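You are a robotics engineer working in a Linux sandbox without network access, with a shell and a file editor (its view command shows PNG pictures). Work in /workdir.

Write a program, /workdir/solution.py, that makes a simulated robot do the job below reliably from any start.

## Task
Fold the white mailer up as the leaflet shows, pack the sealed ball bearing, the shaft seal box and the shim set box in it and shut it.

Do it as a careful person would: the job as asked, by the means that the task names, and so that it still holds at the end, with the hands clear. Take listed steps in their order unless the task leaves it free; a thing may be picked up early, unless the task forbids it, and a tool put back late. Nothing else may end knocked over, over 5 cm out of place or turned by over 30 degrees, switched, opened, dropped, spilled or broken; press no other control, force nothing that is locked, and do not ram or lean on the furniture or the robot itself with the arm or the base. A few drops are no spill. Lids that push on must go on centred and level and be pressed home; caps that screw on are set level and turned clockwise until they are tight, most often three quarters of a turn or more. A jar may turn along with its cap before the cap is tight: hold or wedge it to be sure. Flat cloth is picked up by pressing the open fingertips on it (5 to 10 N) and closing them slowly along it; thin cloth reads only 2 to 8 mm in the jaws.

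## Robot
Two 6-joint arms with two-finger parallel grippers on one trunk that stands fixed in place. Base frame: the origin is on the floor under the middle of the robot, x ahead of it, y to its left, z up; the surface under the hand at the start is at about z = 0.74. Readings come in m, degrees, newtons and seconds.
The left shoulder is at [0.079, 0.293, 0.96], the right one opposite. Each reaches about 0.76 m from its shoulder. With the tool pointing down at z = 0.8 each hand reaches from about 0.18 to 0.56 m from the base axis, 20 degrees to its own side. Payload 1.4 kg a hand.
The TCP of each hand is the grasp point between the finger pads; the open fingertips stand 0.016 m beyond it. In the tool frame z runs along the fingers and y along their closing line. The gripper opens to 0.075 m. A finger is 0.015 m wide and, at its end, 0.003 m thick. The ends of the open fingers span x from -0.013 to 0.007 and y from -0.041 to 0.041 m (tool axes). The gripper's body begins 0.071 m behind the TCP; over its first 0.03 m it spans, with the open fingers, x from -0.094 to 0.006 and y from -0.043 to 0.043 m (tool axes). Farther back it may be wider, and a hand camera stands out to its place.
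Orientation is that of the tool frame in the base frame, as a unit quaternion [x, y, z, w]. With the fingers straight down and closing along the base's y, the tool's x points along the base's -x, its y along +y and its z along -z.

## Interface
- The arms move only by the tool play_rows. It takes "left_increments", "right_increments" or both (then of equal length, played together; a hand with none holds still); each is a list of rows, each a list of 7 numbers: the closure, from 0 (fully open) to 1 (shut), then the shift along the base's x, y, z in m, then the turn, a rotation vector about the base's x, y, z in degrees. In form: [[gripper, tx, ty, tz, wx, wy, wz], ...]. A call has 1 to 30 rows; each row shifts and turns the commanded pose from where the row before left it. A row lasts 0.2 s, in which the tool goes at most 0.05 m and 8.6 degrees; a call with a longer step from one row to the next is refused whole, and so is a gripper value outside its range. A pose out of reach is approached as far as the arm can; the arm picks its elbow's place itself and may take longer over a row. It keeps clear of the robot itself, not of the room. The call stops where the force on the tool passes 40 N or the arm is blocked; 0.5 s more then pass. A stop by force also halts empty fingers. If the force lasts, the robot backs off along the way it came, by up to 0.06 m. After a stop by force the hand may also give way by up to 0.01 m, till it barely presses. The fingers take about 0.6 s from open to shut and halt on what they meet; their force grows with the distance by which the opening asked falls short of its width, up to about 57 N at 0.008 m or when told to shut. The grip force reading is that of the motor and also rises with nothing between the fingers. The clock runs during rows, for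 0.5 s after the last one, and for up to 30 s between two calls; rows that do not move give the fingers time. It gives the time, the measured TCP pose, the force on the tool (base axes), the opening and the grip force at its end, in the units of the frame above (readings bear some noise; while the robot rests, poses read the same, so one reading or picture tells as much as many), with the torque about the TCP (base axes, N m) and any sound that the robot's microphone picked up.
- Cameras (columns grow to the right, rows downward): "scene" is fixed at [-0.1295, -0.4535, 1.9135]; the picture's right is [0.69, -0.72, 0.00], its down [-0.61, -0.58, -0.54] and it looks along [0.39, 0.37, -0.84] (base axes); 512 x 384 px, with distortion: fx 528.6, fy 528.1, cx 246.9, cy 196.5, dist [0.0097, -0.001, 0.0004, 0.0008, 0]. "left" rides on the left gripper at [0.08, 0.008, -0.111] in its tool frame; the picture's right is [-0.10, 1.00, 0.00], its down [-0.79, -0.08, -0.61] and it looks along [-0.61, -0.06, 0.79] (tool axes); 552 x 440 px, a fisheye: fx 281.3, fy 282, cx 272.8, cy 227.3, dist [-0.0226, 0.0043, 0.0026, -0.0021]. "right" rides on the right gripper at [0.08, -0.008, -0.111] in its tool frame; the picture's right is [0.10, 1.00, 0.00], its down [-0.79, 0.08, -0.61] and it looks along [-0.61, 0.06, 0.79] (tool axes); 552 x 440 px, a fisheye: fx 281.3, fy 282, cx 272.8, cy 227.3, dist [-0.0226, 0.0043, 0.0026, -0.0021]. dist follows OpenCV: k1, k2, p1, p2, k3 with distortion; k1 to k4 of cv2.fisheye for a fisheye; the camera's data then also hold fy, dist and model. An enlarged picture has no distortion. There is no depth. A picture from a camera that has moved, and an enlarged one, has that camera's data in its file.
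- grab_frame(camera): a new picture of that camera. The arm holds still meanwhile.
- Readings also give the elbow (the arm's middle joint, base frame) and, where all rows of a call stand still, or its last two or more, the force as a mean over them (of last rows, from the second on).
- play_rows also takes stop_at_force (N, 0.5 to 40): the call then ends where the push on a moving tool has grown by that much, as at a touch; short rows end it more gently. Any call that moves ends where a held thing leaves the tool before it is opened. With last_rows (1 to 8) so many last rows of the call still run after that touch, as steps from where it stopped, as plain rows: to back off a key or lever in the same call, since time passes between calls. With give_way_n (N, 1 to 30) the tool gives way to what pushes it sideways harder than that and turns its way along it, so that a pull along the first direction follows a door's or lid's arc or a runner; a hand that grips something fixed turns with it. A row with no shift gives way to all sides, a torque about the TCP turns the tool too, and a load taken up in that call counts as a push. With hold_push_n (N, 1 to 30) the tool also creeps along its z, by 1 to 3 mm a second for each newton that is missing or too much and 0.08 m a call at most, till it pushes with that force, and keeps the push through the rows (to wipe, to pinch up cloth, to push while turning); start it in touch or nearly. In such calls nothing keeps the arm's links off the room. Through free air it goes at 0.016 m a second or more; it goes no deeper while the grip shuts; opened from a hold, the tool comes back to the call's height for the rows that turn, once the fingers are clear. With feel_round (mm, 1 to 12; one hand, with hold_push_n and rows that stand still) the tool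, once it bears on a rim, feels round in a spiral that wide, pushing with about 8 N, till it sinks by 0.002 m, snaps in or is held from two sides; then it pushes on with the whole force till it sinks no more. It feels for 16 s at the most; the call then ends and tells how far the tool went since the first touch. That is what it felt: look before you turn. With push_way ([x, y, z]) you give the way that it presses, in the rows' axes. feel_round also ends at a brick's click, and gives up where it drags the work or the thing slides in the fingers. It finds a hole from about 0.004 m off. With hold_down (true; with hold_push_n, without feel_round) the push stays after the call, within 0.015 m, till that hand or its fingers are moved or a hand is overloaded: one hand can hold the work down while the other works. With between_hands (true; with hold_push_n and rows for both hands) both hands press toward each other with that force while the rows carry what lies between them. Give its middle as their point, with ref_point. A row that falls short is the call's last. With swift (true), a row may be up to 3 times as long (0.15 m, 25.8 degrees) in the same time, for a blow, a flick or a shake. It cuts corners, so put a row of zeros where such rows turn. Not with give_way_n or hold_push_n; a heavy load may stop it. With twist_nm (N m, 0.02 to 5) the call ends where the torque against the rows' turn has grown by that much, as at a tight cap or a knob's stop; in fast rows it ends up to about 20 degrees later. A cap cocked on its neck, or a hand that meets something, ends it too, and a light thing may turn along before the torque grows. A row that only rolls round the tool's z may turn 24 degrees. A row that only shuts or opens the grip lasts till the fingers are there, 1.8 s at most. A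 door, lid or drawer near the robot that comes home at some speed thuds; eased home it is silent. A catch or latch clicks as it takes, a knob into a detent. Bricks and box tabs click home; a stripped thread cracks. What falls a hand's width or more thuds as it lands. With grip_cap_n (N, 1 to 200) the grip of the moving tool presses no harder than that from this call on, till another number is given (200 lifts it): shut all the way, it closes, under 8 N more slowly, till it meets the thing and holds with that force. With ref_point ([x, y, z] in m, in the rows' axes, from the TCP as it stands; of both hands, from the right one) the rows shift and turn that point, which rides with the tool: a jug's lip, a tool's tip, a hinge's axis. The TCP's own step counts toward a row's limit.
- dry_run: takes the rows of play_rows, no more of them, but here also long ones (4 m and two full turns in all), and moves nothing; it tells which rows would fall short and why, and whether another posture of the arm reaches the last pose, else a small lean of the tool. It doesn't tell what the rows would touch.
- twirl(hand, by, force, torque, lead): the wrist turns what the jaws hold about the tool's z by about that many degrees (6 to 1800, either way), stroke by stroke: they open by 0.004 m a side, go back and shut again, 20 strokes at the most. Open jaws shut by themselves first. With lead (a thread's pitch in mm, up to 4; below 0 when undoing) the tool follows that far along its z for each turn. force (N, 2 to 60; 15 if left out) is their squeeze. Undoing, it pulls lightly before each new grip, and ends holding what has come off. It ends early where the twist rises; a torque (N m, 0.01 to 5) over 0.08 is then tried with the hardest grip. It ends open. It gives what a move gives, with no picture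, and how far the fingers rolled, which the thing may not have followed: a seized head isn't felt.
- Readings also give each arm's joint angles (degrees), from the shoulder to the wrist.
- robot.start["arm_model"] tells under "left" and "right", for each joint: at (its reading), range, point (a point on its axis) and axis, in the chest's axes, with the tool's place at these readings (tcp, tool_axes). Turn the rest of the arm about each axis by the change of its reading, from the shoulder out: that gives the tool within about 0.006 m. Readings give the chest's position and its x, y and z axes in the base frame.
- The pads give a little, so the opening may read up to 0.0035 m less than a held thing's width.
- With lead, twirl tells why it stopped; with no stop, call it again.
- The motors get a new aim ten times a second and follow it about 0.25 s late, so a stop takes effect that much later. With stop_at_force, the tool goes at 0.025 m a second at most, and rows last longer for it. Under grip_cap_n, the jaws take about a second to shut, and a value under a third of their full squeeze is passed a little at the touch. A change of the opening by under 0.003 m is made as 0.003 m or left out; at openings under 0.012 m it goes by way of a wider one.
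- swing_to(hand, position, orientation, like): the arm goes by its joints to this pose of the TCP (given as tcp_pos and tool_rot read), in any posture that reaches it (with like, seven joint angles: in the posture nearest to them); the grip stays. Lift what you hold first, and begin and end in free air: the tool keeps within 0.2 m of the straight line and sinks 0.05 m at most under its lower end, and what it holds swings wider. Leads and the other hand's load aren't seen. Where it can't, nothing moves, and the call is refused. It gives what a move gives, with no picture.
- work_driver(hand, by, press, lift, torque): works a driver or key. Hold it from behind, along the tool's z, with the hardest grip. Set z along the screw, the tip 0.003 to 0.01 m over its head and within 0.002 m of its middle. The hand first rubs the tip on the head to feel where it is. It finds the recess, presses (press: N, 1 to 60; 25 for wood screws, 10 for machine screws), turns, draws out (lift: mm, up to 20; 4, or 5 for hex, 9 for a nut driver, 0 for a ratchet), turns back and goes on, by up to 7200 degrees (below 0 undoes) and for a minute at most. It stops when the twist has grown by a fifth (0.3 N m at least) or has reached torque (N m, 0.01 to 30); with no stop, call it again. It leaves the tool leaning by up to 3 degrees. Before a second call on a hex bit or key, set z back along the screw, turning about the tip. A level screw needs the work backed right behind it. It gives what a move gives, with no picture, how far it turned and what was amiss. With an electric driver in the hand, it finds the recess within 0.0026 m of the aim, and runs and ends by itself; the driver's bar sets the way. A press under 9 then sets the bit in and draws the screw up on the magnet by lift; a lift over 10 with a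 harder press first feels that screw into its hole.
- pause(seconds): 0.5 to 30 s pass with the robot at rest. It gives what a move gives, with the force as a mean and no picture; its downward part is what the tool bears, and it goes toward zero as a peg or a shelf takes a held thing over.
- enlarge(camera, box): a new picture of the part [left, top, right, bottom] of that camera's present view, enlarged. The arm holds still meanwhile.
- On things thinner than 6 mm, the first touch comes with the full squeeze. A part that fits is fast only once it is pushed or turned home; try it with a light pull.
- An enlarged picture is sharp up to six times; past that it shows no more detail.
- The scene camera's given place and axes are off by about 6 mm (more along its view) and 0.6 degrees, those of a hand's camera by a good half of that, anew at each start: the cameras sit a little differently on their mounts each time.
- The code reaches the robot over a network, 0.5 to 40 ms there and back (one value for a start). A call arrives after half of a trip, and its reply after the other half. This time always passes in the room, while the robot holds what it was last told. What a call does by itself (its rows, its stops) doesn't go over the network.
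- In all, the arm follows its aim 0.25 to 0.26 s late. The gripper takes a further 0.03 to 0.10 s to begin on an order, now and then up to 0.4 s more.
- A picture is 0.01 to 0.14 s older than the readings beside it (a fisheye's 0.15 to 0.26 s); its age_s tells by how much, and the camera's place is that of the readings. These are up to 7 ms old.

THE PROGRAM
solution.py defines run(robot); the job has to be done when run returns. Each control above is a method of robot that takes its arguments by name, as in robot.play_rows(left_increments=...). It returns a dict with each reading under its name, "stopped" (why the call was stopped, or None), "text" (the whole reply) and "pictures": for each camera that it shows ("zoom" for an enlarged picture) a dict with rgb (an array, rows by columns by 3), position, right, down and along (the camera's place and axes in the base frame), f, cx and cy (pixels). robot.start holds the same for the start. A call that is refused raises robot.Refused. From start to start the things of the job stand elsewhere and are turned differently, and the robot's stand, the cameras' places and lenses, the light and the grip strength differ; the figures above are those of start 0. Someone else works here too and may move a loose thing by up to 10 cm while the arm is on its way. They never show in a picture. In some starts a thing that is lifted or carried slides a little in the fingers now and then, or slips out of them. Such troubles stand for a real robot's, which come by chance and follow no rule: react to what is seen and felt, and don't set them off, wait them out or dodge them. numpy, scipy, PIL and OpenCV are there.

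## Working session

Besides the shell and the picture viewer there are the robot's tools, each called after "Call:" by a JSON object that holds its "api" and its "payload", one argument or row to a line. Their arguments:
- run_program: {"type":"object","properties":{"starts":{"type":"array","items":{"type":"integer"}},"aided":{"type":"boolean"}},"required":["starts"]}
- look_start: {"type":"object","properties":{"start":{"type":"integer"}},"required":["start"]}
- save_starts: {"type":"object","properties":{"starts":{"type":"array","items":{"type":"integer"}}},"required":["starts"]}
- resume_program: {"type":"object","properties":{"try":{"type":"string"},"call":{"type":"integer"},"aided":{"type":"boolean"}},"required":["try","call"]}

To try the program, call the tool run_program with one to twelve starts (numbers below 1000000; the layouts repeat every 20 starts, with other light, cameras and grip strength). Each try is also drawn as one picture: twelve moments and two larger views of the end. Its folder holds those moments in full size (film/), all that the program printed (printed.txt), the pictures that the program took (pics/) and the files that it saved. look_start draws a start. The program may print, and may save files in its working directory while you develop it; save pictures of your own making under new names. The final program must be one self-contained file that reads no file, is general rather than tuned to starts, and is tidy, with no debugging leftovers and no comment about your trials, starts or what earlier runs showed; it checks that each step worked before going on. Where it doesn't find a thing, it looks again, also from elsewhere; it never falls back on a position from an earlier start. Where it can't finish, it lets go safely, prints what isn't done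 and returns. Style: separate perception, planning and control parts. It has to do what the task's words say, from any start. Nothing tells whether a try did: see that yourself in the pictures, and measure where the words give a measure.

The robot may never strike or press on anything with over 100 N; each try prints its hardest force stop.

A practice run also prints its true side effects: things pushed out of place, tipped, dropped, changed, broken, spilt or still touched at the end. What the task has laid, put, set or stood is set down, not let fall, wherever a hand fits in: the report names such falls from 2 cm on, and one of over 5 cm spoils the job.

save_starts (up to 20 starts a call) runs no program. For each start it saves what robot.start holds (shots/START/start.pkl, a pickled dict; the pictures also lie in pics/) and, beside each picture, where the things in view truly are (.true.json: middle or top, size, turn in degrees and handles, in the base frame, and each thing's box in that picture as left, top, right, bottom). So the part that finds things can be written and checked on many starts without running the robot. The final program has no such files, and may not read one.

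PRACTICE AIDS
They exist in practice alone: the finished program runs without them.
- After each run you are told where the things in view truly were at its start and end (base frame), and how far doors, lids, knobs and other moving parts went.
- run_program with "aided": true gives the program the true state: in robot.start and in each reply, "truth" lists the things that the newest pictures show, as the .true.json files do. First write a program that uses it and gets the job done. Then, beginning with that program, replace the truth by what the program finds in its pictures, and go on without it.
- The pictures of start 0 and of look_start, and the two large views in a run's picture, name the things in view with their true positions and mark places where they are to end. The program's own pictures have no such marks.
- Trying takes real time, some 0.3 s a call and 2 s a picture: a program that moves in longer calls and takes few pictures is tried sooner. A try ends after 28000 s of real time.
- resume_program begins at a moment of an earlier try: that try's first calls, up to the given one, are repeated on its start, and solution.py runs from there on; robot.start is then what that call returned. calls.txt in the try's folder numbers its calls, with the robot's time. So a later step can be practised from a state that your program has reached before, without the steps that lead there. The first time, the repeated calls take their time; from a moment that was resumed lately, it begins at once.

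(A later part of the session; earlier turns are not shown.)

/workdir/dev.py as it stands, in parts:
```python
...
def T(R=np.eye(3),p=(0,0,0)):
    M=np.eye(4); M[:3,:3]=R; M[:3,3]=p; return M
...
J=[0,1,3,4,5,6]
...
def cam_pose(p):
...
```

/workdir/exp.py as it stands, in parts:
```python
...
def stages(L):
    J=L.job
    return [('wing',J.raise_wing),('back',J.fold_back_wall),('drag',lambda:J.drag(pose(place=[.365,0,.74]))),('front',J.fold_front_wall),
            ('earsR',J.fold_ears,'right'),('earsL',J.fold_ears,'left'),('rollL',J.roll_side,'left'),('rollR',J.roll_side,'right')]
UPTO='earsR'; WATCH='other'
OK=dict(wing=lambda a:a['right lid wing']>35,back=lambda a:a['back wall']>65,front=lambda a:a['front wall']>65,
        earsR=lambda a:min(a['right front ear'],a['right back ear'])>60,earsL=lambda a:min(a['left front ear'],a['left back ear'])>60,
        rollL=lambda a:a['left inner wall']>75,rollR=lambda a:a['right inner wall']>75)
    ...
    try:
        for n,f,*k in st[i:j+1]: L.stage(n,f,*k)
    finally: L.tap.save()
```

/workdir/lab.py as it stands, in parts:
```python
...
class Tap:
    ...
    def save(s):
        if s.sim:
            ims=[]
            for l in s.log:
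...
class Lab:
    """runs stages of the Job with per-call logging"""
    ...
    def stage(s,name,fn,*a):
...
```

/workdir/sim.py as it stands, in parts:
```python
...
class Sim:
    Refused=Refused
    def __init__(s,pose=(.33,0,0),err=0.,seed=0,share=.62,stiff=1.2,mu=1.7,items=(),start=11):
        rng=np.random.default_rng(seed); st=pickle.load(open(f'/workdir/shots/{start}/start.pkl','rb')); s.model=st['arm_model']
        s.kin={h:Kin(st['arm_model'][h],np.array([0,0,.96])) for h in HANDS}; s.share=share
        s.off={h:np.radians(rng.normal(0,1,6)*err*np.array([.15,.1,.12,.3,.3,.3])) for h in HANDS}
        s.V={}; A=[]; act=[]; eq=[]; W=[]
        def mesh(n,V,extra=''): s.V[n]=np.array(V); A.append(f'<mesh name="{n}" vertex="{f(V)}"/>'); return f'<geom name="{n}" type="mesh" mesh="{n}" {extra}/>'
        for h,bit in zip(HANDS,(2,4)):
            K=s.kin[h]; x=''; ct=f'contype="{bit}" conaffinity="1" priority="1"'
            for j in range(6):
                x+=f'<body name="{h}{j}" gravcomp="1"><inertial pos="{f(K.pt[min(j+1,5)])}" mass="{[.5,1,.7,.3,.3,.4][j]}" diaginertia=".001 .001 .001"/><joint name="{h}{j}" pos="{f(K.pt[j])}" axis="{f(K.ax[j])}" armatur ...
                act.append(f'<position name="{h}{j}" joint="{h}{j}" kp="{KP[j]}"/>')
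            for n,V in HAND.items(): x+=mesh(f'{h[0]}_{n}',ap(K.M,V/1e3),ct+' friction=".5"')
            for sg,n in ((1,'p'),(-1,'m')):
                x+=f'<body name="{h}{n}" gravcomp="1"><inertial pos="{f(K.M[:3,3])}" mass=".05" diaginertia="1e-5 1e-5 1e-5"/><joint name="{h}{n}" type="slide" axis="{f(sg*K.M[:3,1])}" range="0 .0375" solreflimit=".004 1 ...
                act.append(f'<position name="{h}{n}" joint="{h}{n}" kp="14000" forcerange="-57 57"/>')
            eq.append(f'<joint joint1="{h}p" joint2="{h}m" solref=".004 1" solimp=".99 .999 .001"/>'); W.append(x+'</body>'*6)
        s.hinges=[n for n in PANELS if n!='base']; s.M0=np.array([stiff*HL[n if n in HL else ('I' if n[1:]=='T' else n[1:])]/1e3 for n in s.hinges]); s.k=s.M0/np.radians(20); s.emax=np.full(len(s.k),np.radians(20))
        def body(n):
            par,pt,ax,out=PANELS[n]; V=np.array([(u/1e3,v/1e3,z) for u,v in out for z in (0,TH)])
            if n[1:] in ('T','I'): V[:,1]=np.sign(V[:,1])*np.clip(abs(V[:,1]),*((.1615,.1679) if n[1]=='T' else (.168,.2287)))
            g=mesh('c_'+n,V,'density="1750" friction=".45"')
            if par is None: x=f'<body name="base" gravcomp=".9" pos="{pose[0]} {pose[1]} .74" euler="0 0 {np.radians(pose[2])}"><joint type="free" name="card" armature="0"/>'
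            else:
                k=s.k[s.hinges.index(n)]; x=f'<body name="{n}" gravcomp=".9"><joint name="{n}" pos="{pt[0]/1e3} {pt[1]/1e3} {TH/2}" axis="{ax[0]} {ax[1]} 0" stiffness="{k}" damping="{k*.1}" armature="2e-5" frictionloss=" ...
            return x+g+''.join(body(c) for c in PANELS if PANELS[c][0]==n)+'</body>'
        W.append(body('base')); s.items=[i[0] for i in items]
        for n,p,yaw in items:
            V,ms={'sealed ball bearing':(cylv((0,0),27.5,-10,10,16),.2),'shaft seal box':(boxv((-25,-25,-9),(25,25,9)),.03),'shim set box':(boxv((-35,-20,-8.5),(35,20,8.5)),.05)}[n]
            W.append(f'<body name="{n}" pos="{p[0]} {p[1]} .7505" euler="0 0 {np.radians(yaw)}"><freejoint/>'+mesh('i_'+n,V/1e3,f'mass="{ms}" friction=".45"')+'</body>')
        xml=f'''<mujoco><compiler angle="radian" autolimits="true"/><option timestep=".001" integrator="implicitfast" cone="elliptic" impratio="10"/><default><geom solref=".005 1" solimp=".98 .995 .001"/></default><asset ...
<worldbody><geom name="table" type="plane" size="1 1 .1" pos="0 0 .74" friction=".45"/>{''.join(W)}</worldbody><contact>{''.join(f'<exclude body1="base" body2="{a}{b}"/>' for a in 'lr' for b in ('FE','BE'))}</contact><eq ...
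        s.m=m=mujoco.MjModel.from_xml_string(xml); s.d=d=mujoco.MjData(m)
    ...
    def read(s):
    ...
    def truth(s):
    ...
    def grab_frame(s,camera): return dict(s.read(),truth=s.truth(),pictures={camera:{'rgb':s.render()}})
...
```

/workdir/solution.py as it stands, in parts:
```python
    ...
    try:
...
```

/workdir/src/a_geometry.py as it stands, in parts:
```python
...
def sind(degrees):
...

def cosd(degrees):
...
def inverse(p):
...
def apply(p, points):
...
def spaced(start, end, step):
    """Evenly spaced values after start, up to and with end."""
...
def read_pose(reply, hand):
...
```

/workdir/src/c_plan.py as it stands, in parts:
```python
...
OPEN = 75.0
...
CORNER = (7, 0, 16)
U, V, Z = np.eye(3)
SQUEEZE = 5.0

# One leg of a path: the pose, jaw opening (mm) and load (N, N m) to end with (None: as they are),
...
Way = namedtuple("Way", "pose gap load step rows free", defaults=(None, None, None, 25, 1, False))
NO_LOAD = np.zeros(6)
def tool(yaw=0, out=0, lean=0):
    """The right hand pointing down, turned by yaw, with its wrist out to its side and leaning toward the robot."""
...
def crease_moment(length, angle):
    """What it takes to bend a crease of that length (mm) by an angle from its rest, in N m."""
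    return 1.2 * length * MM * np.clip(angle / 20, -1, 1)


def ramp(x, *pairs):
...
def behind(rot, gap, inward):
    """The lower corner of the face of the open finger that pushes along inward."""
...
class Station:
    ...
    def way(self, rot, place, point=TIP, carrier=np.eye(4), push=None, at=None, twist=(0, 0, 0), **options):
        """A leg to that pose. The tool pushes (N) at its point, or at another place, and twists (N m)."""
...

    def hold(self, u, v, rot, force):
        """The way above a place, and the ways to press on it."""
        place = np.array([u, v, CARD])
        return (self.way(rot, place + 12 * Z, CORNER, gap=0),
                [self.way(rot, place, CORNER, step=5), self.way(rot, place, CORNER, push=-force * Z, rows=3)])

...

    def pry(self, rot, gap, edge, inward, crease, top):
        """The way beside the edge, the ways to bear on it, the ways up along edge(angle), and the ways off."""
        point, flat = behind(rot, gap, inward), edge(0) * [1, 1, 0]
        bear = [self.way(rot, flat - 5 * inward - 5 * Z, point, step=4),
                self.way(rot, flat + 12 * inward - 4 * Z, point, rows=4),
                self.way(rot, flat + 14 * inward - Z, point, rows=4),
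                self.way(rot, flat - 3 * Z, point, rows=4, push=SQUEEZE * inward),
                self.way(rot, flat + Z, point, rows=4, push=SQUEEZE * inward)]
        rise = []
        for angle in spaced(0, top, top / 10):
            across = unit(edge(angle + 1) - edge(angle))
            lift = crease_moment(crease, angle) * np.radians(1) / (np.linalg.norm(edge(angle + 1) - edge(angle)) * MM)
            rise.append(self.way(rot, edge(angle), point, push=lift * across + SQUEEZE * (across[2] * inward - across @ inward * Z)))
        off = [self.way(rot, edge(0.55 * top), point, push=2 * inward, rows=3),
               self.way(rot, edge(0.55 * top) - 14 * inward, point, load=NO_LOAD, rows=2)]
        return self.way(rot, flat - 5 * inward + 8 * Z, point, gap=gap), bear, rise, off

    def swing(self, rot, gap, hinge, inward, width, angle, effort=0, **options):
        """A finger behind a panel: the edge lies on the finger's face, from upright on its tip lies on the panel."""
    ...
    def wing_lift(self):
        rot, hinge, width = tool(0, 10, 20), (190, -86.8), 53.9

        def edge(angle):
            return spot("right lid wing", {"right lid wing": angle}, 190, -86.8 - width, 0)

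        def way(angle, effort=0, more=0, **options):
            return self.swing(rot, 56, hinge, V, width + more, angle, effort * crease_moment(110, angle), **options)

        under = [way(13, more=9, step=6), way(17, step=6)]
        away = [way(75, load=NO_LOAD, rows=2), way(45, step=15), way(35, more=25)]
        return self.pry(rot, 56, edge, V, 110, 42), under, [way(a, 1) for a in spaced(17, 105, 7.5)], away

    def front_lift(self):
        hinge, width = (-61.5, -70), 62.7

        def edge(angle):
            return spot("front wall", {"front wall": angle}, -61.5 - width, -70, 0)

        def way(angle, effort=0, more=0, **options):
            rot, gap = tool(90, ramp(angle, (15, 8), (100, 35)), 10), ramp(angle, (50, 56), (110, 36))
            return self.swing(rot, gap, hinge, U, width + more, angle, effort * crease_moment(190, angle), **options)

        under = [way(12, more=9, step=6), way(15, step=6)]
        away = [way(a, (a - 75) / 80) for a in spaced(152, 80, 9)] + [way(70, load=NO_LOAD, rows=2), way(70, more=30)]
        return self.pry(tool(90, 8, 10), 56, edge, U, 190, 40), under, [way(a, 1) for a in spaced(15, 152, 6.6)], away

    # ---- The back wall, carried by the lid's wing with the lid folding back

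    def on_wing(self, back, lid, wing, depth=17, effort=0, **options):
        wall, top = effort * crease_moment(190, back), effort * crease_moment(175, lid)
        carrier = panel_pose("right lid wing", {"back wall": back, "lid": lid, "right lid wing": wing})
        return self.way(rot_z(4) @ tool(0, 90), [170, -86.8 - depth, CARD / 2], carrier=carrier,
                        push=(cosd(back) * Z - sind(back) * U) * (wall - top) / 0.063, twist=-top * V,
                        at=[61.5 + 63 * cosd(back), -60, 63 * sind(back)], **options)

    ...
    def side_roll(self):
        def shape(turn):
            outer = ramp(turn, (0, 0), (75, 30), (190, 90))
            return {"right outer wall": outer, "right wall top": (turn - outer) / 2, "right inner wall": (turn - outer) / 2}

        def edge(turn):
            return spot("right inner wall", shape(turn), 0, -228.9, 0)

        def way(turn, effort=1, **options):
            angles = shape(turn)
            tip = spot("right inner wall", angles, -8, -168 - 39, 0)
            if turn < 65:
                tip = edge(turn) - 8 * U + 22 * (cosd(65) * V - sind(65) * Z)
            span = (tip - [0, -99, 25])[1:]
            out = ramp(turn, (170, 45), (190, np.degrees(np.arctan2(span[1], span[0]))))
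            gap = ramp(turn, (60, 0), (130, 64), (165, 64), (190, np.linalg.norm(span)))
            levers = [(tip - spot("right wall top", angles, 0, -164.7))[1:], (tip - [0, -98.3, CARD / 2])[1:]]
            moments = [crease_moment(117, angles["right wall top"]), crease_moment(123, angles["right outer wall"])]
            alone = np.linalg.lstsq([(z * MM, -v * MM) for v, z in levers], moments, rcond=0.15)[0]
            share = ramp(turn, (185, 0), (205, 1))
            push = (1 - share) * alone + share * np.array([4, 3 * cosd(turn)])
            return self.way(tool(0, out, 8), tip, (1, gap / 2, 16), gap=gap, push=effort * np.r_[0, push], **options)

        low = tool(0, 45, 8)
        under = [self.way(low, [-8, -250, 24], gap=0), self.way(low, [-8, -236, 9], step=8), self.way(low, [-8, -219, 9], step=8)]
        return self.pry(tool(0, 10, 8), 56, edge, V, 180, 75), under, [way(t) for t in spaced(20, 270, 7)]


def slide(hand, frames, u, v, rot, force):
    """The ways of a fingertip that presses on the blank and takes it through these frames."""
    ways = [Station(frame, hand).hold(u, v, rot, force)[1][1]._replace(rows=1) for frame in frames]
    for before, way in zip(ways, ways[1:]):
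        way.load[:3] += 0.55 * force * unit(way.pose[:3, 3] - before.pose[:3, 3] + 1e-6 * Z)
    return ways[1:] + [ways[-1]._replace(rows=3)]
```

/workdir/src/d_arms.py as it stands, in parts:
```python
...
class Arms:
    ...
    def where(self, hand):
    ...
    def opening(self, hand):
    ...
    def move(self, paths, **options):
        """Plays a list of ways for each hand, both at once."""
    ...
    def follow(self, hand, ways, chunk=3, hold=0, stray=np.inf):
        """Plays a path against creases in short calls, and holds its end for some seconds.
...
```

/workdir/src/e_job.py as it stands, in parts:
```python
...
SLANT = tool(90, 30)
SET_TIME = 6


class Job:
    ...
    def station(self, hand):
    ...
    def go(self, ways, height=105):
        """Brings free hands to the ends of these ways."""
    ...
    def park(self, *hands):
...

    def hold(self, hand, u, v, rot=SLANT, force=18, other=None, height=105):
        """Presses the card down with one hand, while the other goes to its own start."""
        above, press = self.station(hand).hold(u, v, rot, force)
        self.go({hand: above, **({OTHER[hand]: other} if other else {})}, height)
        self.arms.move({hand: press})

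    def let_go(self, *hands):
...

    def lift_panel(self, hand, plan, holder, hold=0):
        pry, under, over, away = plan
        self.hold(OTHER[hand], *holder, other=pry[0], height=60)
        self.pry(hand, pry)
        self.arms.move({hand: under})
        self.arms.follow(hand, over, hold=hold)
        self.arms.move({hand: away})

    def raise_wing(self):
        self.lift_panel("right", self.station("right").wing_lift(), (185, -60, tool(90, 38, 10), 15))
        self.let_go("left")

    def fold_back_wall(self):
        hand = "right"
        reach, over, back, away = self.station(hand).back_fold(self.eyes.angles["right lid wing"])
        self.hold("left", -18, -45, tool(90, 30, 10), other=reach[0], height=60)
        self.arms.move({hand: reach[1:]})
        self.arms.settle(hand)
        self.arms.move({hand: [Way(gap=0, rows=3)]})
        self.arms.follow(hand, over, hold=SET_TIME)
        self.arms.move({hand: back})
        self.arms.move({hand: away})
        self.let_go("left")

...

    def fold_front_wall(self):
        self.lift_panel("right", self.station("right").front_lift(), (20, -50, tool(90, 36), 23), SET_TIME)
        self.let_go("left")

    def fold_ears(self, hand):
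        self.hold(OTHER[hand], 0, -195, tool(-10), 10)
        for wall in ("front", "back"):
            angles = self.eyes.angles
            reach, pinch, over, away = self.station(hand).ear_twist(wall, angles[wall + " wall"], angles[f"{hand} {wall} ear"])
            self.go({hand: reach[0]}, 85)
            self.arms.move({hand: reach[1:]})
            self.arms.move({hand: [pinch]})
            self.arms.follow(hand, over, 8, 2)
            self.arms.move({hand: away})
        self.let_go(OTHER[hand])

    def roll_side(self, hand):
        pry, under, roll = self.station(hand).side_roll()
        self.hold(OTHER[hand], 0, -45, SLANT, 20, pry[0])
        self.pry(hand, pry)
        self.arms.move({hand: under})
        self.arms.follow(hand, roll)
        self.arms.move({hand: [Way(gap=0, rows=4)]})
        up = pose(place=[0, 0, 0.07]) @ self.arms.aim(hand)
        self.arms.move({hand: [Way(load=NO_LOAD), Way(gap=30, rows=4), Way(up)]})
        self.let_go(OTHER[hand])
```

View /workdir/tmp/a.png

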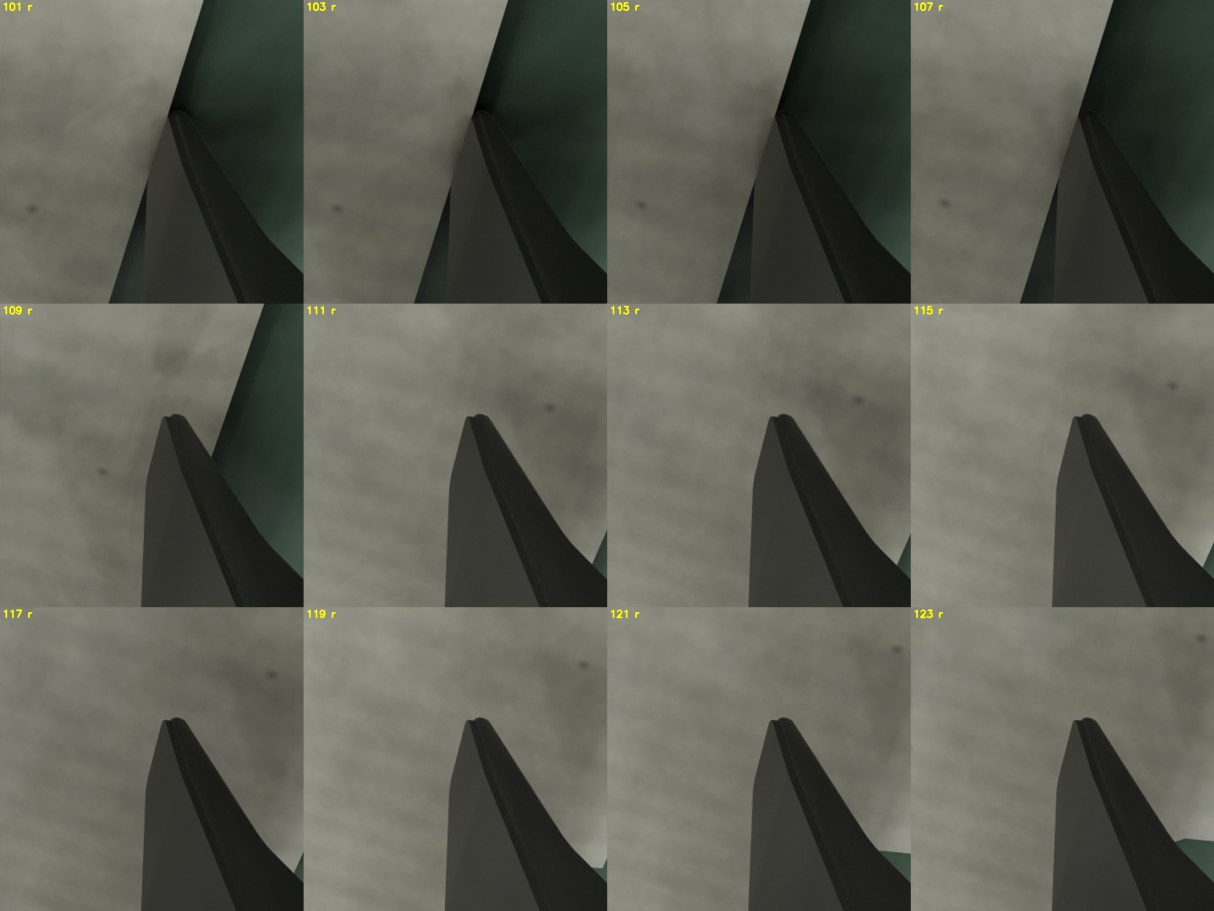

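```bash
cd /workdir
python3 - <<'EOF'
p='/workdir/sim.py'; s=open(p).read()
s=s.replace("stiff=1.2,mu=1.7","stiff=1.3,mu=.8").replace("s.k=s.M0/np.radians(20); s.emax=np.full(len(s.k),np.radians(20))","s.k=s.M0/np.radians(6); s.emax=np.full(len(s.k),np.radians(6))")
s=s.replace('''g=mesh('c_'+n,V,'density="1750" friction=".45"')''','''g=mesh('c_'+n,V,'density="1750" friction=".38"')''').replace('pos="0 0 .74" friction=".45"','pos="0 0 .74" friction=".38"')
open(p,'w').write(s)
p='/workdir/src/c_plan.py'; s=open(p).read()
s=s.replace("SQUEEZE = 5.0\n","").replace("return 1.2 * length * MM * np.clip(angle / 20, -1, 1)","return 1.2 * length * MM * np.clip(angle / 7, -1, 1)")
s=s.replace("def pry(self, rot, gap, edge, inward, crease, top):","def pry(self, rot, gap, edge, inward, crease, top, squeeze):").replace("SQUEEZE","squeeze")
s=s.replace("edge, V, 110, 42)","edge, V, 110, 42, 6)").replace("edge, U, 190, 40)","edge, U, 190, 40, 8)").replace("edge, V, 180, 75)","edge, V, 180, 75, 5)")
s=s.replace("hinge, width = (-61.5, -70), 62.7","hinge, width = (-61.5, -40), 62.7").replace("-61.5 - width, -70, 0)","-61.5 - width, -40, 0)")
s=s.replace('''    def hold(self, u, v, rot, force):
        """The way above a place, and the ways to press on it."""''','''    def hold(self, u, v, rot, force, brace=0 * Z):
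        """The way above a place, and the ways to press on it, braced against what the other hand will do."""''')
s=s.replace("self.way(rot, place, CORNER, push=-force * Z, rows=3)])","self.way(rot, place, CORNER, push=-force * Z, rows=3),\n                 self.way(rot, place, CORNER, push=brace - force * Z, rows=2)])")
open(p,'w').write(s)
p='/workdir/src/e_job.py'; s=open(p).read()
s=s.replace("def hold(self, hand, u, v, rot=SLANT, force=18, other=None, height=105):","def hold(self, hand, u, v, rot=SLANT, force=18, brace=0 * Z, other=None, height=105):").replace(".hold(u, v, rot, force)\n",".hold(u, v, rot, force, brace)\n")
s=s.replace("(185, -60, tool(90, 38, 10), 15)","(185, -60, tool(90, 38, 10), 17, 2.5 * V)").replace("(20, -50, tool(90, 36), 23)","(20, -28, tool(90, 36), 27, -3.5 * U)").replace("SLANT, 20, pry[0])","SLANT, 20, 2.5 * V, pry[0])")
open(p,'w').write(s)
EOF
echo "import sys; sys.path.insert(0,'/workdir'); from exp import run" > solution.py; python3 exp.py wing rollL -q 2>&1 | cut -c1-200
```

```text
-- wing
== wing done: call 18 t=30 RLW=53 box=331,-0,0,y0,t0
-- back
== back done: call 41 t=62 BW=40 L=-15 RLW=52 box=324,-0,0,y-4,t0
-- drag
== drag done: call 47 t=76 BW=37 L=-15 RLW=52 box=369,-0,0,y-1,t0
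-- front
[48] go l(19,24,16) e(-1,0,-2) w-0 r(-103,-36,12) e(-1,-1,-1) w56   WARN {'arms 28'}
[52] hold l(18,24,6) e(-2,1,0) w-0 box=369,-1,0,y-1,t0 b|lp:19 b|lm:10 WARN {'table left', 'arms 12'}
[53] 50 r(-96,-36,7) e(1,-2,-0) w56  b|lp:19 b|lm:10 rp|tb:7 F|rp:7 WARN {'arms -5', 'table left'}
[54] 51 x1.0+0 r(-94,-38,16) e(1,-3,-3) w57 FW=7 box=370,-1,0,y0,t0 b|lp:21 b|lm:13 F|rp:8 WARN {'arms 3', 'table left'}
[55] 51 x1.1+0 r(-89,-41,29) e(3,-7,-3) w57 FW=19 box=372,-2,0,y1,t0 b|lp:19 b|lm:14 F|rp:7 WARN {'arms 10', 'table left'}
[56] 51 x1.1+0 r(-83,-41,39) e(2,-7,-4) w57 FW=30 b|lp:15 b|lm:21 F|rp:8 WARN {'table left', 'arms 14'}
[57] 51 x1.1+0 r(-81,-41,42) e(2,-7,-5) w57 FW=34 b|lp:12 b|lm:21 F|rp:8 WARN {'table left', 'arms 17'}
[58] 52 r(-103,-34,29) e(4,-0,-1) w56 FW=13 b|lp:16 b|lm:15 F|rp:5 WARN {'arms 3', 'table left'}
[59] 61 r(-94,-35,11) e(-0,-1,-1) w56  b|lp:16 b|lm:14 WARN {'arms 3', 'table left'}
[60] 62 x1.0+0 r(-81,-35,33) e(4,-1,1) w56 FW=35 b|lp:16 b|lm:14 F|rp:4 WARN {'arms 7', 'table left'}
[61] 62 x1.0-0 r(-68,-34,48) e(3,1,-0) w55 FW=53 b|lp:17 b|lm:14 F|rp:4 WARN {'table left'}
[62] 62 x0.9-0 r(-59,-33,55) e(-3,2,-3) w48 FW=66 b|lp:17 b|lm:15 F|rp:4 WARN {'table left'}
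[63] 62 x1.0-0 r(-46,-32,58) e(-6,3,0) w42 FW=82 b|lp:16 b|lm:13 F|rp:5 WARN {'table left'}
[64] 62 x1.1+1 r(-32,-32,56) e(-7,3,2) w36 FW=101 b|lp:17 b|lm:14 F|rp:6 WARN {'table left'}
[65] 62 x1.3+1 r(-11,-31,47) e(-0,4,3) w36 FW=128 b|lp:17 b|lm:14 F|rp:6 WARN {'table left'}
[66] 62 x1.3+2 r(-2,-30,38) e(-1,5,7) w36 FW=143 LFE=-5 RFE=-5 b|lp:17 b|lm:14 F|rp:10 lFE|lO:33 rFE|rO:33 WARN {'table left'}
[67] 62 x1.5+4 r(0,-31,35) e(-0,4,6) w36 FW=147 LFE=-10 RFE=-10 b|lp:17 b|lm:14 F|rp:10 lFE|lO:34 rFE|rO:34 WARN {'table left'}
[68] 62 x1.5+5 r(1,-30,35) e(-0,5,6) w36 FW=149 b|lp:17 b|lm:14 F|rp:9 lFE|lO:29 rFE|rO:29 WARN {'table left'}
[69] 62 x1.5+5 r(1,-30,34) e(-0,5,6) w36 LFE=-12 RFE=-12 b|lp:17 b|lm:14 F|rp:9 lFE|lO:28 rFE|rO:28 WARN {'table left'}
[70] 63 r(-69,-35,85) e(0,-0,-0) w49 FW=85 LFE=-3 RFE=-3 b|lp:17 b|lm:14 F|rp:4 WARN {'table left'}
== front done: call 71 t=117 BW=38 FW=85 LFE=-3 L=-15 RFE=-3 RLW=52 box=372,-2,0,y1,t0
-- earsR
[73] go l(5,197,13) e(-1,1,-1) w-0   WARN {'arms 20'}
[86] go r(100,-149,44) e(-1,-1,-2) w26 box=376,-1,1,y2,t0 lI|lp:2 lI|lm:3 REACH {'right': (0.036, [9, 65, 45, 86, 50, -74])}
[88] 102 r(99,-139,30) e(10,-11,7) w26 BW=27 RBE=-2 RLW=53 box=375,-1,1,y2,t0 lI|lp:8 lI|lm:12 rBE|rm:5 REACH {'right': (0.016, [12, 75, 39, 86, 50, -75])}
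[89] 103 r(83,-142,26) e(11,-17,3) w-0 L=-17 RBE=0 box=359,4,1,y-3,t0 lI|lp:8 lI|lm:15 rBE|rm:5 rW|rm:1 REACH {'right': (0.045, [12, 74, 43, 86, 47, -70])}
[90] 104 x1.0+0 r(68,-117,46) e(-5,-0,0) w-0 BW=25 RLW=45 lI|lp:7 lI|lm:15 rW|rm:2 REACH {'right': (0.038, [12, 74, 42, 86, 48, -64])}
[91] 104 x1.0-1 r(58,-95,50) e(-5,-1,1) w-0 BW=35 lI|lp:7 lI|lm:15 rW|rm:1 REACH {'right': (0.026, [25, 71, 36, 86, 89, 32])}
[92] 104 x1.0+4 r(46,-85,18) e(-5,1,1) w-0 L=-15 box=359,3,1,y-3,t0 lI|lp:7 lI|lm:20 rW|rm:1 rW|rp:2 REACH {'right': (0.095, [29, 71, 43, 86, 102, 78])}
[93] 104 x1.0+12 r(49,-84,14) e(-4,-0,1) w-0 BW=31 lI|lp:3 lI|lm:19 rW|rp:1 REACH {'right': (0.098, [30, 73, 41, 86, 101, 79])}
[94] 104 x1.0+12 r(49,-83,14) e(-5,0,1) w-0  lI|lp:3 lI|lm:19 rW|rp:1 REACH {'right': (0.098, [30, 73, 41, 86, 101, 79])}
[95] 104 x1.1+12 r(49,-83,14) e(-4,0,2) w-0  lI|lp:3 lI|lm:19 rW|rp:1 REACH {'right': (0.098, [30, 73, 41, 86, 101, 79])}
[97] 105 r(69,-103,91) e(-5,0,1) w24 BW=37 RLW=47 lI|lp:3 lI|lm:19 rW|rm:1 REACH {'right': (0.085, [29, 71, 43, 86, 101, 73])}
== earsR done: call 98 t=183 BW=38 FW=82 L=-15 RFE=86 RLW=47 box=359,3,1,y-3,t0
-- earsL
[99] go r(5,-196,13) e(-1,-0,-1) w-0   REACH {'right': (0.004, [21, 63, 39, 86, 81, 18])}
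[110] go l(101,149,44) e(-1,1,-2) w26  rI|rp:9 rI|rm:7 REACH {'left': (0.034, [10, 64, 47, 86, 51, -76])}
[112] 102 l(88,130,22) e(-2,2,-1) w26 BW=35 L=-13 rI|rp:9 rI|rm:7 REACH {'left': (0.015, [13, 73, 42, 86, 50, -77])}
[113] 103 l(71,130,32) e(-2,5,8) w2 BW=54 LBE=5 LLW=-8 L=-27 RFE=84 box=354,1,0,y-1,t0 lW|lp:4 lBE|lp:55 rI|rp:10 rI|rm:7 lBE|lm:71 lW|l_palm:5 REACH {'left': (0.044, [12, 73, 46, 86, 48, -72])}
[114] 104 x1.0+0 l(69,117,49) e(-6,0,3) w2 BW=36 FW=83 LBE=50 LFE=85 LLW=-3 L=-17 box=355,2,3,y-1,t1 lW|l_palm:1 lBE|lp:59 lBE|lm:58 rI|rp:11 rI|rm:8 REACH {'left': (0.037, [12, 73, 44, 86, 49, -66])}
[115] 104 x1.0-2 l(58,90,51) e(-6,-3,2) w2 BW=39 LBE=99 box=353,1,1,y-1,t0 lBE|lp:59 lBE|lm:60 rI|rp:10 rI|rm:7 REACH {'left': (0.021, [26, 71, 38, 86, 89, 31])}
[116] 104 x1.0+0 l(35,80,45) e(-16,-7,25) w2 BW=54 LBE=136 L=-22 ROW=-2 box=340,6,1,y4,t0 lBE|lp:64 lBE|lm:61 rI|rp:9 rI|rm:14 L|l_palm:2 REACH {'left': (0.089, [31, 70, 45, 86, 102, 78])}
[117] 104 x1.1+12 l(36,80,45) e(-20,-2,32) w2 ROW=0 box=339,7,0,y4,t0 L|l_palm:2 lBE|lp:65 lBE|lm:59 rI|rm:16 REACH {'left': (0.092, [31, 72, 42, 86, 102, 78])}
[118] 104 x1.1+12 l(35,80,45) e(-21,-1,32) w2  lBE|lp:64 lBE|lm:57 rI|rp:1 rI|rm:19 L|l_palm:1 REACH {'left': (0.092, [31, 72, 42, 86, 102, 78])}
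[119] 104 x1.2+12 l(35,81,45) e(-21,-1,32) w2 box=338,7,0,y5,t0 lBE|lp:61 lBE|lm:60 rI|rm:18 L|l_palm:2 rI|rp:1 REACH {'left': (0.092, [31, 72, 42, 86, 102, 78])}
[120] 105 l(68,104,93) e(-8,1,2) w24 BW=39 LBE=78 L=-16 box=353,5,1,y0,t0 L|l_palm:2 lBE|lp:60 lBE|lm:63 rI|rm:19 rI|rp:8 REACH {'left': (0.08, [30, 70, 44, 86, 102, 72])}
== earsL done: call 121 t=241 BW=39 FW=82 LBE=78 LFE=85 LLW=-3 L=-16 RFE=84 RLW=50 box=353,5,0,y0,t0
-- rollL
[123] go r(-1,-40,16) e(-1,-0,-1) w-0 l(4,206,12) e(-2,-0,-1) w56   REACH {'left': (0.004, [22, 62, 41, 86, 82, 17])}
== rollL done: call 149 t=284 BW=34 FW=59 LBE=83 LFE=87 LIW=2 LLW=-2 LOW=82 LWT=3 L=-16 RFE=84 RLW=50 box=357,-28,1,y3,t1
```

```bash
cd /workdir && python3 - <<'EOF'
p='/workdir/src/c_plan.py'; s=open(p).read()
old=s[s.index("    def front_lift(self):"):s.index("    # ---- The back wall, carried")]
new='''    def front_start(self, v=-60):
        """One fingertip stands on the floor behind the crease, the other nips the edge, and the hand rolls over the first."""
        def way(lean, gap, z, press=0, effort=0, **options):
            rot, turn = tool(90, 8, lean), effort * crease_moment(190, 3 - lean)
            return self.way(rot, [-54, v, z], behind(rot, gap, -U), twist=turn * V,
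                            push=turn / 0.063 * (cosd(lean) * Z - sind(lean) * U) - press * Z, **options)

        stand = [way(4, OPEN, CARD, step=4), way(3, OPEN, CARD, 12, rows=3)]
        nip = [way(3, 70, CARD, 15, gap=0, rows=5), Way(rows=3)]
        roll = [way(lean, 69, CARD, ramp(-lean, (0, 15), (40, 22)), 1) for lean in spaced(3, -48, 3.5)]
        off = [way(-22, 69, CARD, 15, rows=6), way(-22, OPEN, CARD, 6, gap=OPEN, rows=3), way(-22, OPEN, 20, load=NO_LOAD)]
        return way(4, OPEN, 12, gap=OPEN), stand, nip, roll, off

    def front_lift(self):
        hinge, width = (-61.5, -70), 62.7

        def way(angle, effort=0, more=0, **options):
            rot, gap = tool(90, ramp(angle, (15, 8), (100, 35)), 10), ramp(angle, (50, 56), (110, 36))
            return self.swing(rot, gap, hinge, U, width + more, angle, effort * crease_moment(190, angle), **options)

        under = [way(12, more=9, step=6), way(15, step=6)]
        away = [way(a, (a - 75) / 80) for a in spaced(152, 80, 9)] + [way(70, load=NO_LOAD, rows=2), way(70, more=30)]
        return under, [way(a, 1) for a in spaced(15, 152, 6.6)], away

'''
s=s.replace(old,new); open(p,'w').write(s)
p='/workdir/src/e_job.py'; s=open(p).read()
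old=s[s.index("    def lift_panel(self"):s.index("    def fold_back_wall")]
new='''    def raise_wing(self):
        pry, under, over, away = self.station("right").wing_lift()
        self.hold("left", 185, -60, tool(90, 38, 10), 17, 2.5 * V, pry[0], 60)
        self.pry("right", pry)
        self.arms.move({"right": under})
        self.arms.follow("right", over)
        self.arms.move({"right": away})
        self.let_go("left")

'''
s=s.replace(old,new)
old=s[s.index("    def fold_front_wall"):s.index("    def fold_ears")]
new='''    def start_front_wall(self, hand="right"):
        above, stand, nip, roll, off = self.station(hand).front_start()
        self.park(OTHER[hand])
        self.go({hand: above}, 60)
        self.arms.move({hand: stand})
        self.arms.move({hand: nip}, grip_cap_n=NIP)
        self.arms.move({hand: roll})
        self.arms.move({hand: off})

    def fold_front_wall(self, hand="right"):
        under, over, away = self.station(hand).front_lift()
        self.hold(OTHER[hand], 20, -50, tool(90, 36), 23, -1.5 * U, under[0], 60)
        self.arms.move({hand: under[1:]}, grip_cap_n=200)
        self.arms.follow(hand, over, hold=SET_TIME)
        self.arms.move({hand: away})
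        self.let_go(OTHER[hand])

'''
s=s.replace(old,new).replace("SET_TIME = 6\n","SET_TIME = 6\nNIP = 10\n"); open(p,'w').write(s)
p='/workdir/exp.py'; s=open(p).read()
s=s.replace("('front',J.fold_front_wall)","('nip',J.start_front_wall),('front',J.fold_front_wall)").replace("OK=dict(","OK=dict(nip=lambda a:a['front wall']>12,")
s=s.replace("        for n,f,*k in st[i:j+1]: L.stage(n,f,*k)\n","        for n,f,*k in st[i:j+1]:\n            L.stage(n,f,*k)\n            if not OK.get(n,lambda a:True)(L.eyes.angles): break\n")
open(p,'w').write(s)
EOF
python3 exp.py back 2>&1 | cut -c1-150 | tail -16
```

```text
[30] 74 x1.0+0 r(161,-99,38) e(-2,-1,-3) w2 BW=14 RLW=47 box=331,-1,0,y0,t0 b|lm:23 rW|rp:57 rW|rm:58
[32] 74 x1.1+0 r(149,-102,62) e(-2,-2,-3) w2 BW=28 RLW=41 box=331,-1,0,y-1,t0 b|lm:27 rW|rp:56 rW|rm:59
[34] 74 x1.1+0 r(132,-105,78) e(-2,-4,-4) w2 BW=42 L=-3 RLW=35 box=329,-1,0,y-1,t0 b|lm:27 rW|rp:56 rW|rm:60
[36] 74 x1.1+1 r(121,-108,88) e(0,-8,-5) w2 BW=49 L=-9 box=327,-2,2,y-3,t1 b|lm:30 rW|rp:54 rW|rm:61
[38] 74 x1.1+1 r(106,-112,91) e(1,-12,-9) w2 BW=58 L=-17 box=324,-3,0,y-4,t0 b|lm:29 rW|rp:54 rW|rm:61
[40] 74 x1.2+1 r(94,-113,95) e(5,-12,-7) w2 BW=66 L=-23 box=322,-3,0,y-5,t0 b|lm:29 rW|rp:57 rW|rm:64
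[42] 74 x1.2+1 r(84,-113,100) e(11,-12,-1) w2 BW=74 L=-30 box=322,-3,0,y-6,t0 b|lm:29 rW|rp:54 rW|rm:61
[44] 74 x1.3+1 r(82,-113,99) e(9,-12,-2) w2 box=321,-2,0,y-6,t0 b|lm:26 rW|rp:55 rW|rm:60
[46] 74 x1.4+1 r(75,-112,101) e(18,-11,6) w2 BW=80 L=-33 b|lm:27 rW|rp:56 rW|rm:59
[48] 74 x1.5+1 r(74,-112,101) e(17,-11,6) w2  b|lm:23 rW|rp:55 rW|rm:60
[50] 74 x1.7+2 r(72,-112,101) e(15,-11,6) w2 BW=82 L=-36 b|lm:24 rW|rp:56 rW|rm:60
[52] 74 x1.8+2 r(71,-111,102) e(14,-10,7) w2 BW=84 L=-38 b|lm:23 rW|rp:55 rW|rm:59
[54] 75 r(111,-109,87) e(11,-9,-9) w2 BW=59 L=-26 box=324,-1,0,y-4,t0 b|lm:28 rW|rp:62 rW|rm:66
[56] 76 r(81,-157,129) e(-0,-0,-1) w34 BW=40 L=-16 RLW=52 box=325,-1,0,y-4,t0 b|lm:22 rW|rp:56 rW|rm:58
[57] let_go l(-20,40,19) e(-2,0,-1) w-0  b|lm:20
== back done: call 57 t=62 BW=40 L=-16 RLW=52 box=325,-1,0,y-4,t0
```

```bash
cd /workdir && sed -i 's/stiff=1.3,mu=.8/stiff=1.15,mu=.85/; s/friction=".38"/friction=".43"/g' sim.py && python3 exp.py wing drag -q 2>&1 | cut -c1-150 | tail -5;  python3 exp.py nip front -v 90,15 2>&1 | cut -c1-150 | tail -24
```

```text
== wing done: call 18 t=30 RLW=54 box=331,-0,0,y0,t0
-- back
== back done: call 46 t=69 BW=82 LBE=-3 L=-60 RBE=-3 RLW=47 box=328,-1,0,y-2,t0
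-- drag
== drag done: call 54 t=85 BW=81 LBE=-3 L=-63 RBE=-3 RLW=48 box=367,0,0,y-1,t0
-- nip
Traceback (most recent call last):
  File "/workdir/exp.py", line 26, in <module>
    L.stage(n,f,*k)
    ~~~~~~~^^^^^^^^
  File "/workdir/lab.py", line 98, in stage
    s.tap.p('--',name); fn(*a); s.done.append(name); s.tap.tag=name+' end'; s.eyes.look(); os.makedirs('/workdir/ck',exist_ok=True)
                        ~~^^^^
  File "/workdir/src/e_job.py", line 91, in start_front_wall
    above, stand, nip, roll, off = self.station(hand).front_start()
                                   ~~~~~~~~~~~~~~~~~~~~~~~~~~~~~~^^
  File "/workdir/src/c_plan.py", line 122, in front_start
    nip = [way(3, 70, CARD, 15, gap=0, rows=5), Way(rows=3)]
           ~~~^^^^^^^^^^^^^^^^^^^^^^^^^^^^^^^^
TypeError: Station.front_start.<locals>.way() got multiple values for argument 'gap'
```

```bash
cd /workdir && sed -i 's/def way(lean, gap, z, press=0, effort=0, \*\*options):/def way(lean, span, z, press=0, effort=0, **options):/; s/behind(rot, gap, -U), twist/behind(rot, span, -U), twist/' src/c_plan.py && python3 exp.py nip front -v 90,15 2>&1 | cut -c1-150 | tail -24
```

```text
[56] go r(-93,-55,9) e(-1,-1,-1) w75  
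[59] 94 r(-93,-55,3) e(-1,-1,1) w75  rp|tb:12 b|rm:8
[61] 95 r(-92,-55,2) e(-3,-1,1) w67 box=365,0,0,y-1,t0 F|rp:10 b|rm:18
[63] 96 r(-81,-55,27) e(-2,-0,-0) w59 FW=48 box=368,1,0,y-1,t0 F|rp:18 b|rm:18 F|rm:18 REACH {'right': (0.007, [36, 66, 63, 86, 57, -60])}
[65] 97 r(-89,-49,38) e(-0,5,3) w75 FW=22 box=369,1,0,y-1,t0 F|rp:17 F|rm:15
== nip done: call 65 t=106 BW=81 FW=22 LBE=-3 L=-64 RBE=-3 RLW=48 box=369,1,0,y-1,t0
-- front
[66] go l(18,45,16) e(-2,-0,-2) w-0 r(-104,-66,9) e(-1,-1,-2) w56   WARN {'arms 29'}
[70] hold l(17,46,6) e(-3,1,-1) w-0  b|lp:17 b|lm:9
[72] 102 r(-94,-66,11) e(-1,-1,-1) w56  b|lp:17 b|lm:9
[74] 103 x1.0+0 r(-75,-64,36) e(10,0,4) w56 FW=46 b|lp:18 b|lm:9 F|rp:4
[76] 103 x0.8-1 r(-66,-63,48) e(5,1,0) w55 FW=59 b|lp:18 b|lm:9 F|rp:3
[78] 103 x0.8-1 r(-60,-63,55) e(-3,2,-3) w48 FW=70 box=369,0,0,y-1,t0 b|lp:18 b|lm:9 F|rp:4
[80] 103 x0.9-0 r(-49,-63,57) e(-9,2,-1) w42 FW=82 box=369,0,0,y0,t0 b|lp:17 b|lm:9 F|rp:5
[82] 103 x1.1+0 r(-48,-63,58) e(-8,2,-0) w42 FW=84 b|lp:16 b|lm:8 F|rp:5
[84] 103 x1.2+1 r(-26,-63,55) e(-1,3,1) w36 FW=112 b|lp:16 b|lm:8 F|rp:5
[86] 103 x1.2+1 r(-11,-62,46) e(0,3,2) w36 FW=132 b|lp:16 b|lm:8 F|rp:5
[88] 103 x1.2+1 r(-2,-63,36) e(-2,3,4) w36 FW=148 LFE=-10 RFE=-10 b|lp:17 b|lm:9 F|rp:10 lFE|lO:38 rFE|rO:38
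[90] 103 x1.3+2 r(-1,-62,34) e(-1,3,4) w36 FW=150 LFE=-13 RFE=-13 b|lp:18 b|lm:9 F|rp:8 lFE|lO:25 rFE|rO:25
[92] 103 x1.4+3 r(-0,-62,34) e(-1,3,4) w36  b|lp:18 b|lm:9 F|rp:8 lFE|lO:24 rFE|rO:24
[94] 103 x1.4+3 r(-0,-62,33) e(-1,3,4) w36  b|lp:18 b|lm:9 F|rp:8 lFE|lO:23 rFE|rO:23
[96] 104 r(-69,-65,84) e(-0,-0,-0) w49 FW=87 LFE=-3 RFE=-3 b|lp:18 b|lm:9 F|rp:4 lFE|lO:3 rFE|rO:3
[97] let_go l(18,44,20) e(-2,-1,-1) w-0  b|lp:15 b|lm:7
== front done: call 97 t=135 BW=82 FW=87 LBE=-3 LFE=-3 L=-64 RBE=-3 RFE=-3 RLW=48 box=369,0,0,y0,t0
```

```bash
cd /workdir && sed -i 's/spaced(3, -48, 3.5)/spaced(3, -43, 3.5)/' src/c_plan.py && python3 exp.py nip rollL -q 2>&1 | cut -c1-170 | tail -12; sed -i "s/^UPTO='earsR'/UPTO='earsL'/" exp.py
```

```text
-- nip
== nip done: call 61 t=105 BW=81 FW=21 LBE=-3 L=-64 RBE=-3 RLW=48 box=368,1,0,y-1,t0
-- front
[62] go l(18,45,16) e(-2,-0,-2) w-0 r(-104,-65,9) e(-1,-1,-1) w56   WARN {'arms 30'}
== front done: call 79 t=133 BW=82 FW=86 LBE=-3 LFE=-3 L=-64 RBE=-3 RFE=-3 RLW=48 box=369,0,0,y0,t0
-- earsR
[81] go l(5,197,13) e(-1,1,-1) w-0   WARN {'arms 27'}
== earsR done: call 103 t=188 BW=82 FW=83 L=-62 RBE=85 RFE=83 RLW=50 box=361,1,0,y-3,t0
-- earsL
== earsL done: call 125 t=237 BW=82 FW=83 LBE=87 LFE=86 L=-66 RBE=84 RFE=83 RLW=50 ROW=-2 box=361,-0,1,y-3,t0
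-- rollL
== rollL done: call 152 t=280 BW=84 FW=84 LBE=89 LFE=89 LIW=90 LOW=90 LWT=90 L=-63 RBE=84 RFE=83 RLW=50 box=361,1,0,y-2,t0
```

Call:
{"api": "resume_program", "payload": {
  "try": "023_start11",
  "call": 92,
  "aided": true
}}

```text
start 11: the program ran to its end; ended at 109 s after 14 calls; force stops 0; side effects: none; picture: runs/029_start11/film.png
truly, at the start (base frame, m): white mailer middle [0.331, -0.001, 0.741], turned -90.0 degrees; sealed ball bearing middle [0.477, 0.334, 0.75], turned -121.0 degrees; white mailer inside top [0.335, -0.001, 0.743], turned -90.0 degrees; shaft seal box middle [0.584, -0.193, 0.749], turned -78.0 degrees; shim set box middle [0.42, -0.291, 0.748], turned 17.0 degrees; white mailer right outer wall middle [0.331, -0.131, 0.741], turned to 0.0 degrees (shut 90.0, open 0.0); white mailer right wall top middle [0.331, -0.166, 0.741], turned to 0.0 degrees (shut 90.0, open 0.0); white mailer right front ear middle [0.239, -0.123, 0.741], turned to -0.0 degrees (shut 90.0, open 0.0); white mailer right inner wall middle [0.331, -0.2, 0.741], turned to 0.0 degrees (shut 90.0, open 0.0); white mailer right back ear middle [0.423, -0.123, 0.741], turned to 0.0 degrees (shut 90.0, open 0.0); white mailer left front ear middle [0.24, 0.122, 0.741], turned to -0.0 degrees (shut 90.0, open 0.0); white mailer front wall middle [0.238, -0.001, 0.741], turned to 0.0 degrees (shut 90.0, open 0.0); white mailer left outer wall middle [0.331, 0.129, 0.741], turned to 0.0 degrees (shut 90.0, open 0.0); white mailer left wall top middle [0.331, 0.164, 0.741], turned to 0.0 degrees (shut 90.0, open 0.0); white mailer back wall middle [0.424, -0.001, 0.741], turned to -0.0 degrees (shut 90.0, open 0.0); white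 mailer left inner wall middle [0.332, 0.198, 0.741], turned to 0.0 degrees (shut 90.0, open 0.0)
truly, at the end (base frame, m): white mailer middle [0.358, 0.001, 0.741], turned -92.0 degrees; sealed ball bearing middle [0.477, 0.334, 0.75], turned -121.0 degrees; white mailer inside top [0.362, 0.001, 0.743], turned -92.0 degrees; shim set box middle [0.42, -0.291, 0.748], turned 17.0 degrees; white mailer front wall middle [0.265, 0.004, 0.743], turned to 2.4 degrees (shut 90.0, open 0.0); white mailer right front ear middle [0.262, -0.119, 0.743], turned to 0.0 degrees (shut 90.0, open 0.0); white mailer right outer wall middle [0.354, -0.129, 0.742], turned to 0.0 degrees (shut 90.0, open 0.0); white mailer right wall top middle [0.352, -0.164, 0.742], turned to 0.1 degrees (shut 90.0, open 0.0); white mailer back wall middle [0.428, -0.002, 0.772], turned to 73.3 degrees (shut 90.0, open 0.0); white mailer right back ear middle [0.43, -0.124, 0.769], turned to -12.5 degrees (shut 90.0, open 0.0); white mailer right inner wall middle [0.351, -0.198, 0.742], turned to -0.0 degrees (shut 90.0, open 0.0); white mailer left front ear middle [0.27, 0.126, 0.743], turned to 0.0 degrees (shut 90.0, open 0.0); white mailer left outer wall middle [0.362, 0.131, 0.742], turned to 0.0 degrees (shut 90.0, open 0.0); white mailer right lid wing middle [0.487, -0.109, 0.834], turned to 39.5 degrees (shut 90.0, open 0.0); white mailer lid middle [0.495, -0.004, 0.82], turned to -55.7 degrees (shut 90.0, open 0.0); white mailer left back ear middle [0.438, 0.12, 0.769], turned to -12.5 degrees (shut 90.0, open 0.0)
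truly, parts that move: white mailer right outer wall turns from 90 (shut) to 0 (open) degrees: 0 at the start, 0 to 0.1 on the way, 0 at the end; white mailer right wall top turns from 90 (shut) to 0 (open) degrees: 0 at the start, 0 to 0.1 on the way, 0.1 at the end; white mailer right front ear turns from 90 (shut) to 0 (open) degrees: -0 at the start, -0 to -0 on the way, 0 at the end; white mailer right inner wall turns from 90 (shut) to 0 (open) degrees: 0 at the start, 0 to 0 on the way, -0 at the end; white mailer right back ear turns from 90 (shut) to 0 (open) degrees: 0 at the start, -12.5 to 0 on the way, -12.5 at the end; white mailer left front ear turns from 90 (shut) to 0 (open) degrees: -0 at the start, -0 to -0 on the way, 0 at the end; white mailer front wall turns from 90 (shut) to 0 (open) degrees: 0 at the start, 0 to 2.4 on the way, 2.4 at the end; white mailer left outer wall turns from 90 (shut) to 0 (open) degrees: 0 at the start, 0 to 0 on the way, 0 at the end
```

```bash
cd /workdir && R=$(ls -d runs/* | tail -1); cut -c1-140 $R/log.txt | head -70
```

```text
-- nip
[93] park l(-33,239,220) e(1,-1,-0) w0 BW=74 LBE=-12 L=-56 RBE=-12 RLW=40 box=360,0,0,y-1,t0 
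[94] go r(-91,-54,9) e(0,0,-1) w75  
[96] 94 r(-90,-54,3) e(2,-0,2) w75  
[98] 95 r(-89,-55,3) e(0,-1,2) w68 box=359,0,1,y-1,t0 
[100] 96 r(-74,-56,19) e(5,-2,-8) w28 FW=2 box=359,1,1,y-2,t0 
[102] 97 r(-92,-49,33) e(-4,5,-1) w75 box=358,1,0,y-2,t0 
== nip done: call 106 t=109 BW=73 FW=2 LBE=-12 L=-56 RBE=-12 RLW=40 box=358,1,0,y-2,t0
```

```bash
cd /workdir && cat > tmp/x3.py <<'EOF'
import sys; sys.path.insert(0,'/workdir')
from lab import *
def run(robot):
    L=Lab(robot); J=L.job; A=L.arms; T=L.tap; h='right'; L.quiet=True
    try:
        p=T.grab_frame(camera=h)['pictures'][h]; C=inverse(read_pose(T.last,h))@dev.cam_pose(p)
        def see():
            T.enlarge(camera=h,box=[190,120,390,260]); W=inverse(L.eyes.frame)@A.where(h); w=A.opening(h); rot=tool(90,8,0)
            T.p('pic',T.n,*[(apply(W,np.array(behind(rot,w,s*U))*MM)/MM).round(1).tolist() for s in (1,-1)],'F',A.reply['right_wrist_force'],'w',round(w,1),A.reply['right_grasp_force'],'FW',T.truth['front wall']['now'])
        above,stand,nip,roll,off=J.station(h).front_start(); J.park('left'); J.go({h:above},60); A.move({h:stand}); see(); A.move({h:nip},grip_cap_n=10); see()
        for w in roll[:10]: A.move({h:[w]}); see()
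    finally: T.save()
EOF
cp tmp/x3.py solution.py
```

```text
(no output)
```

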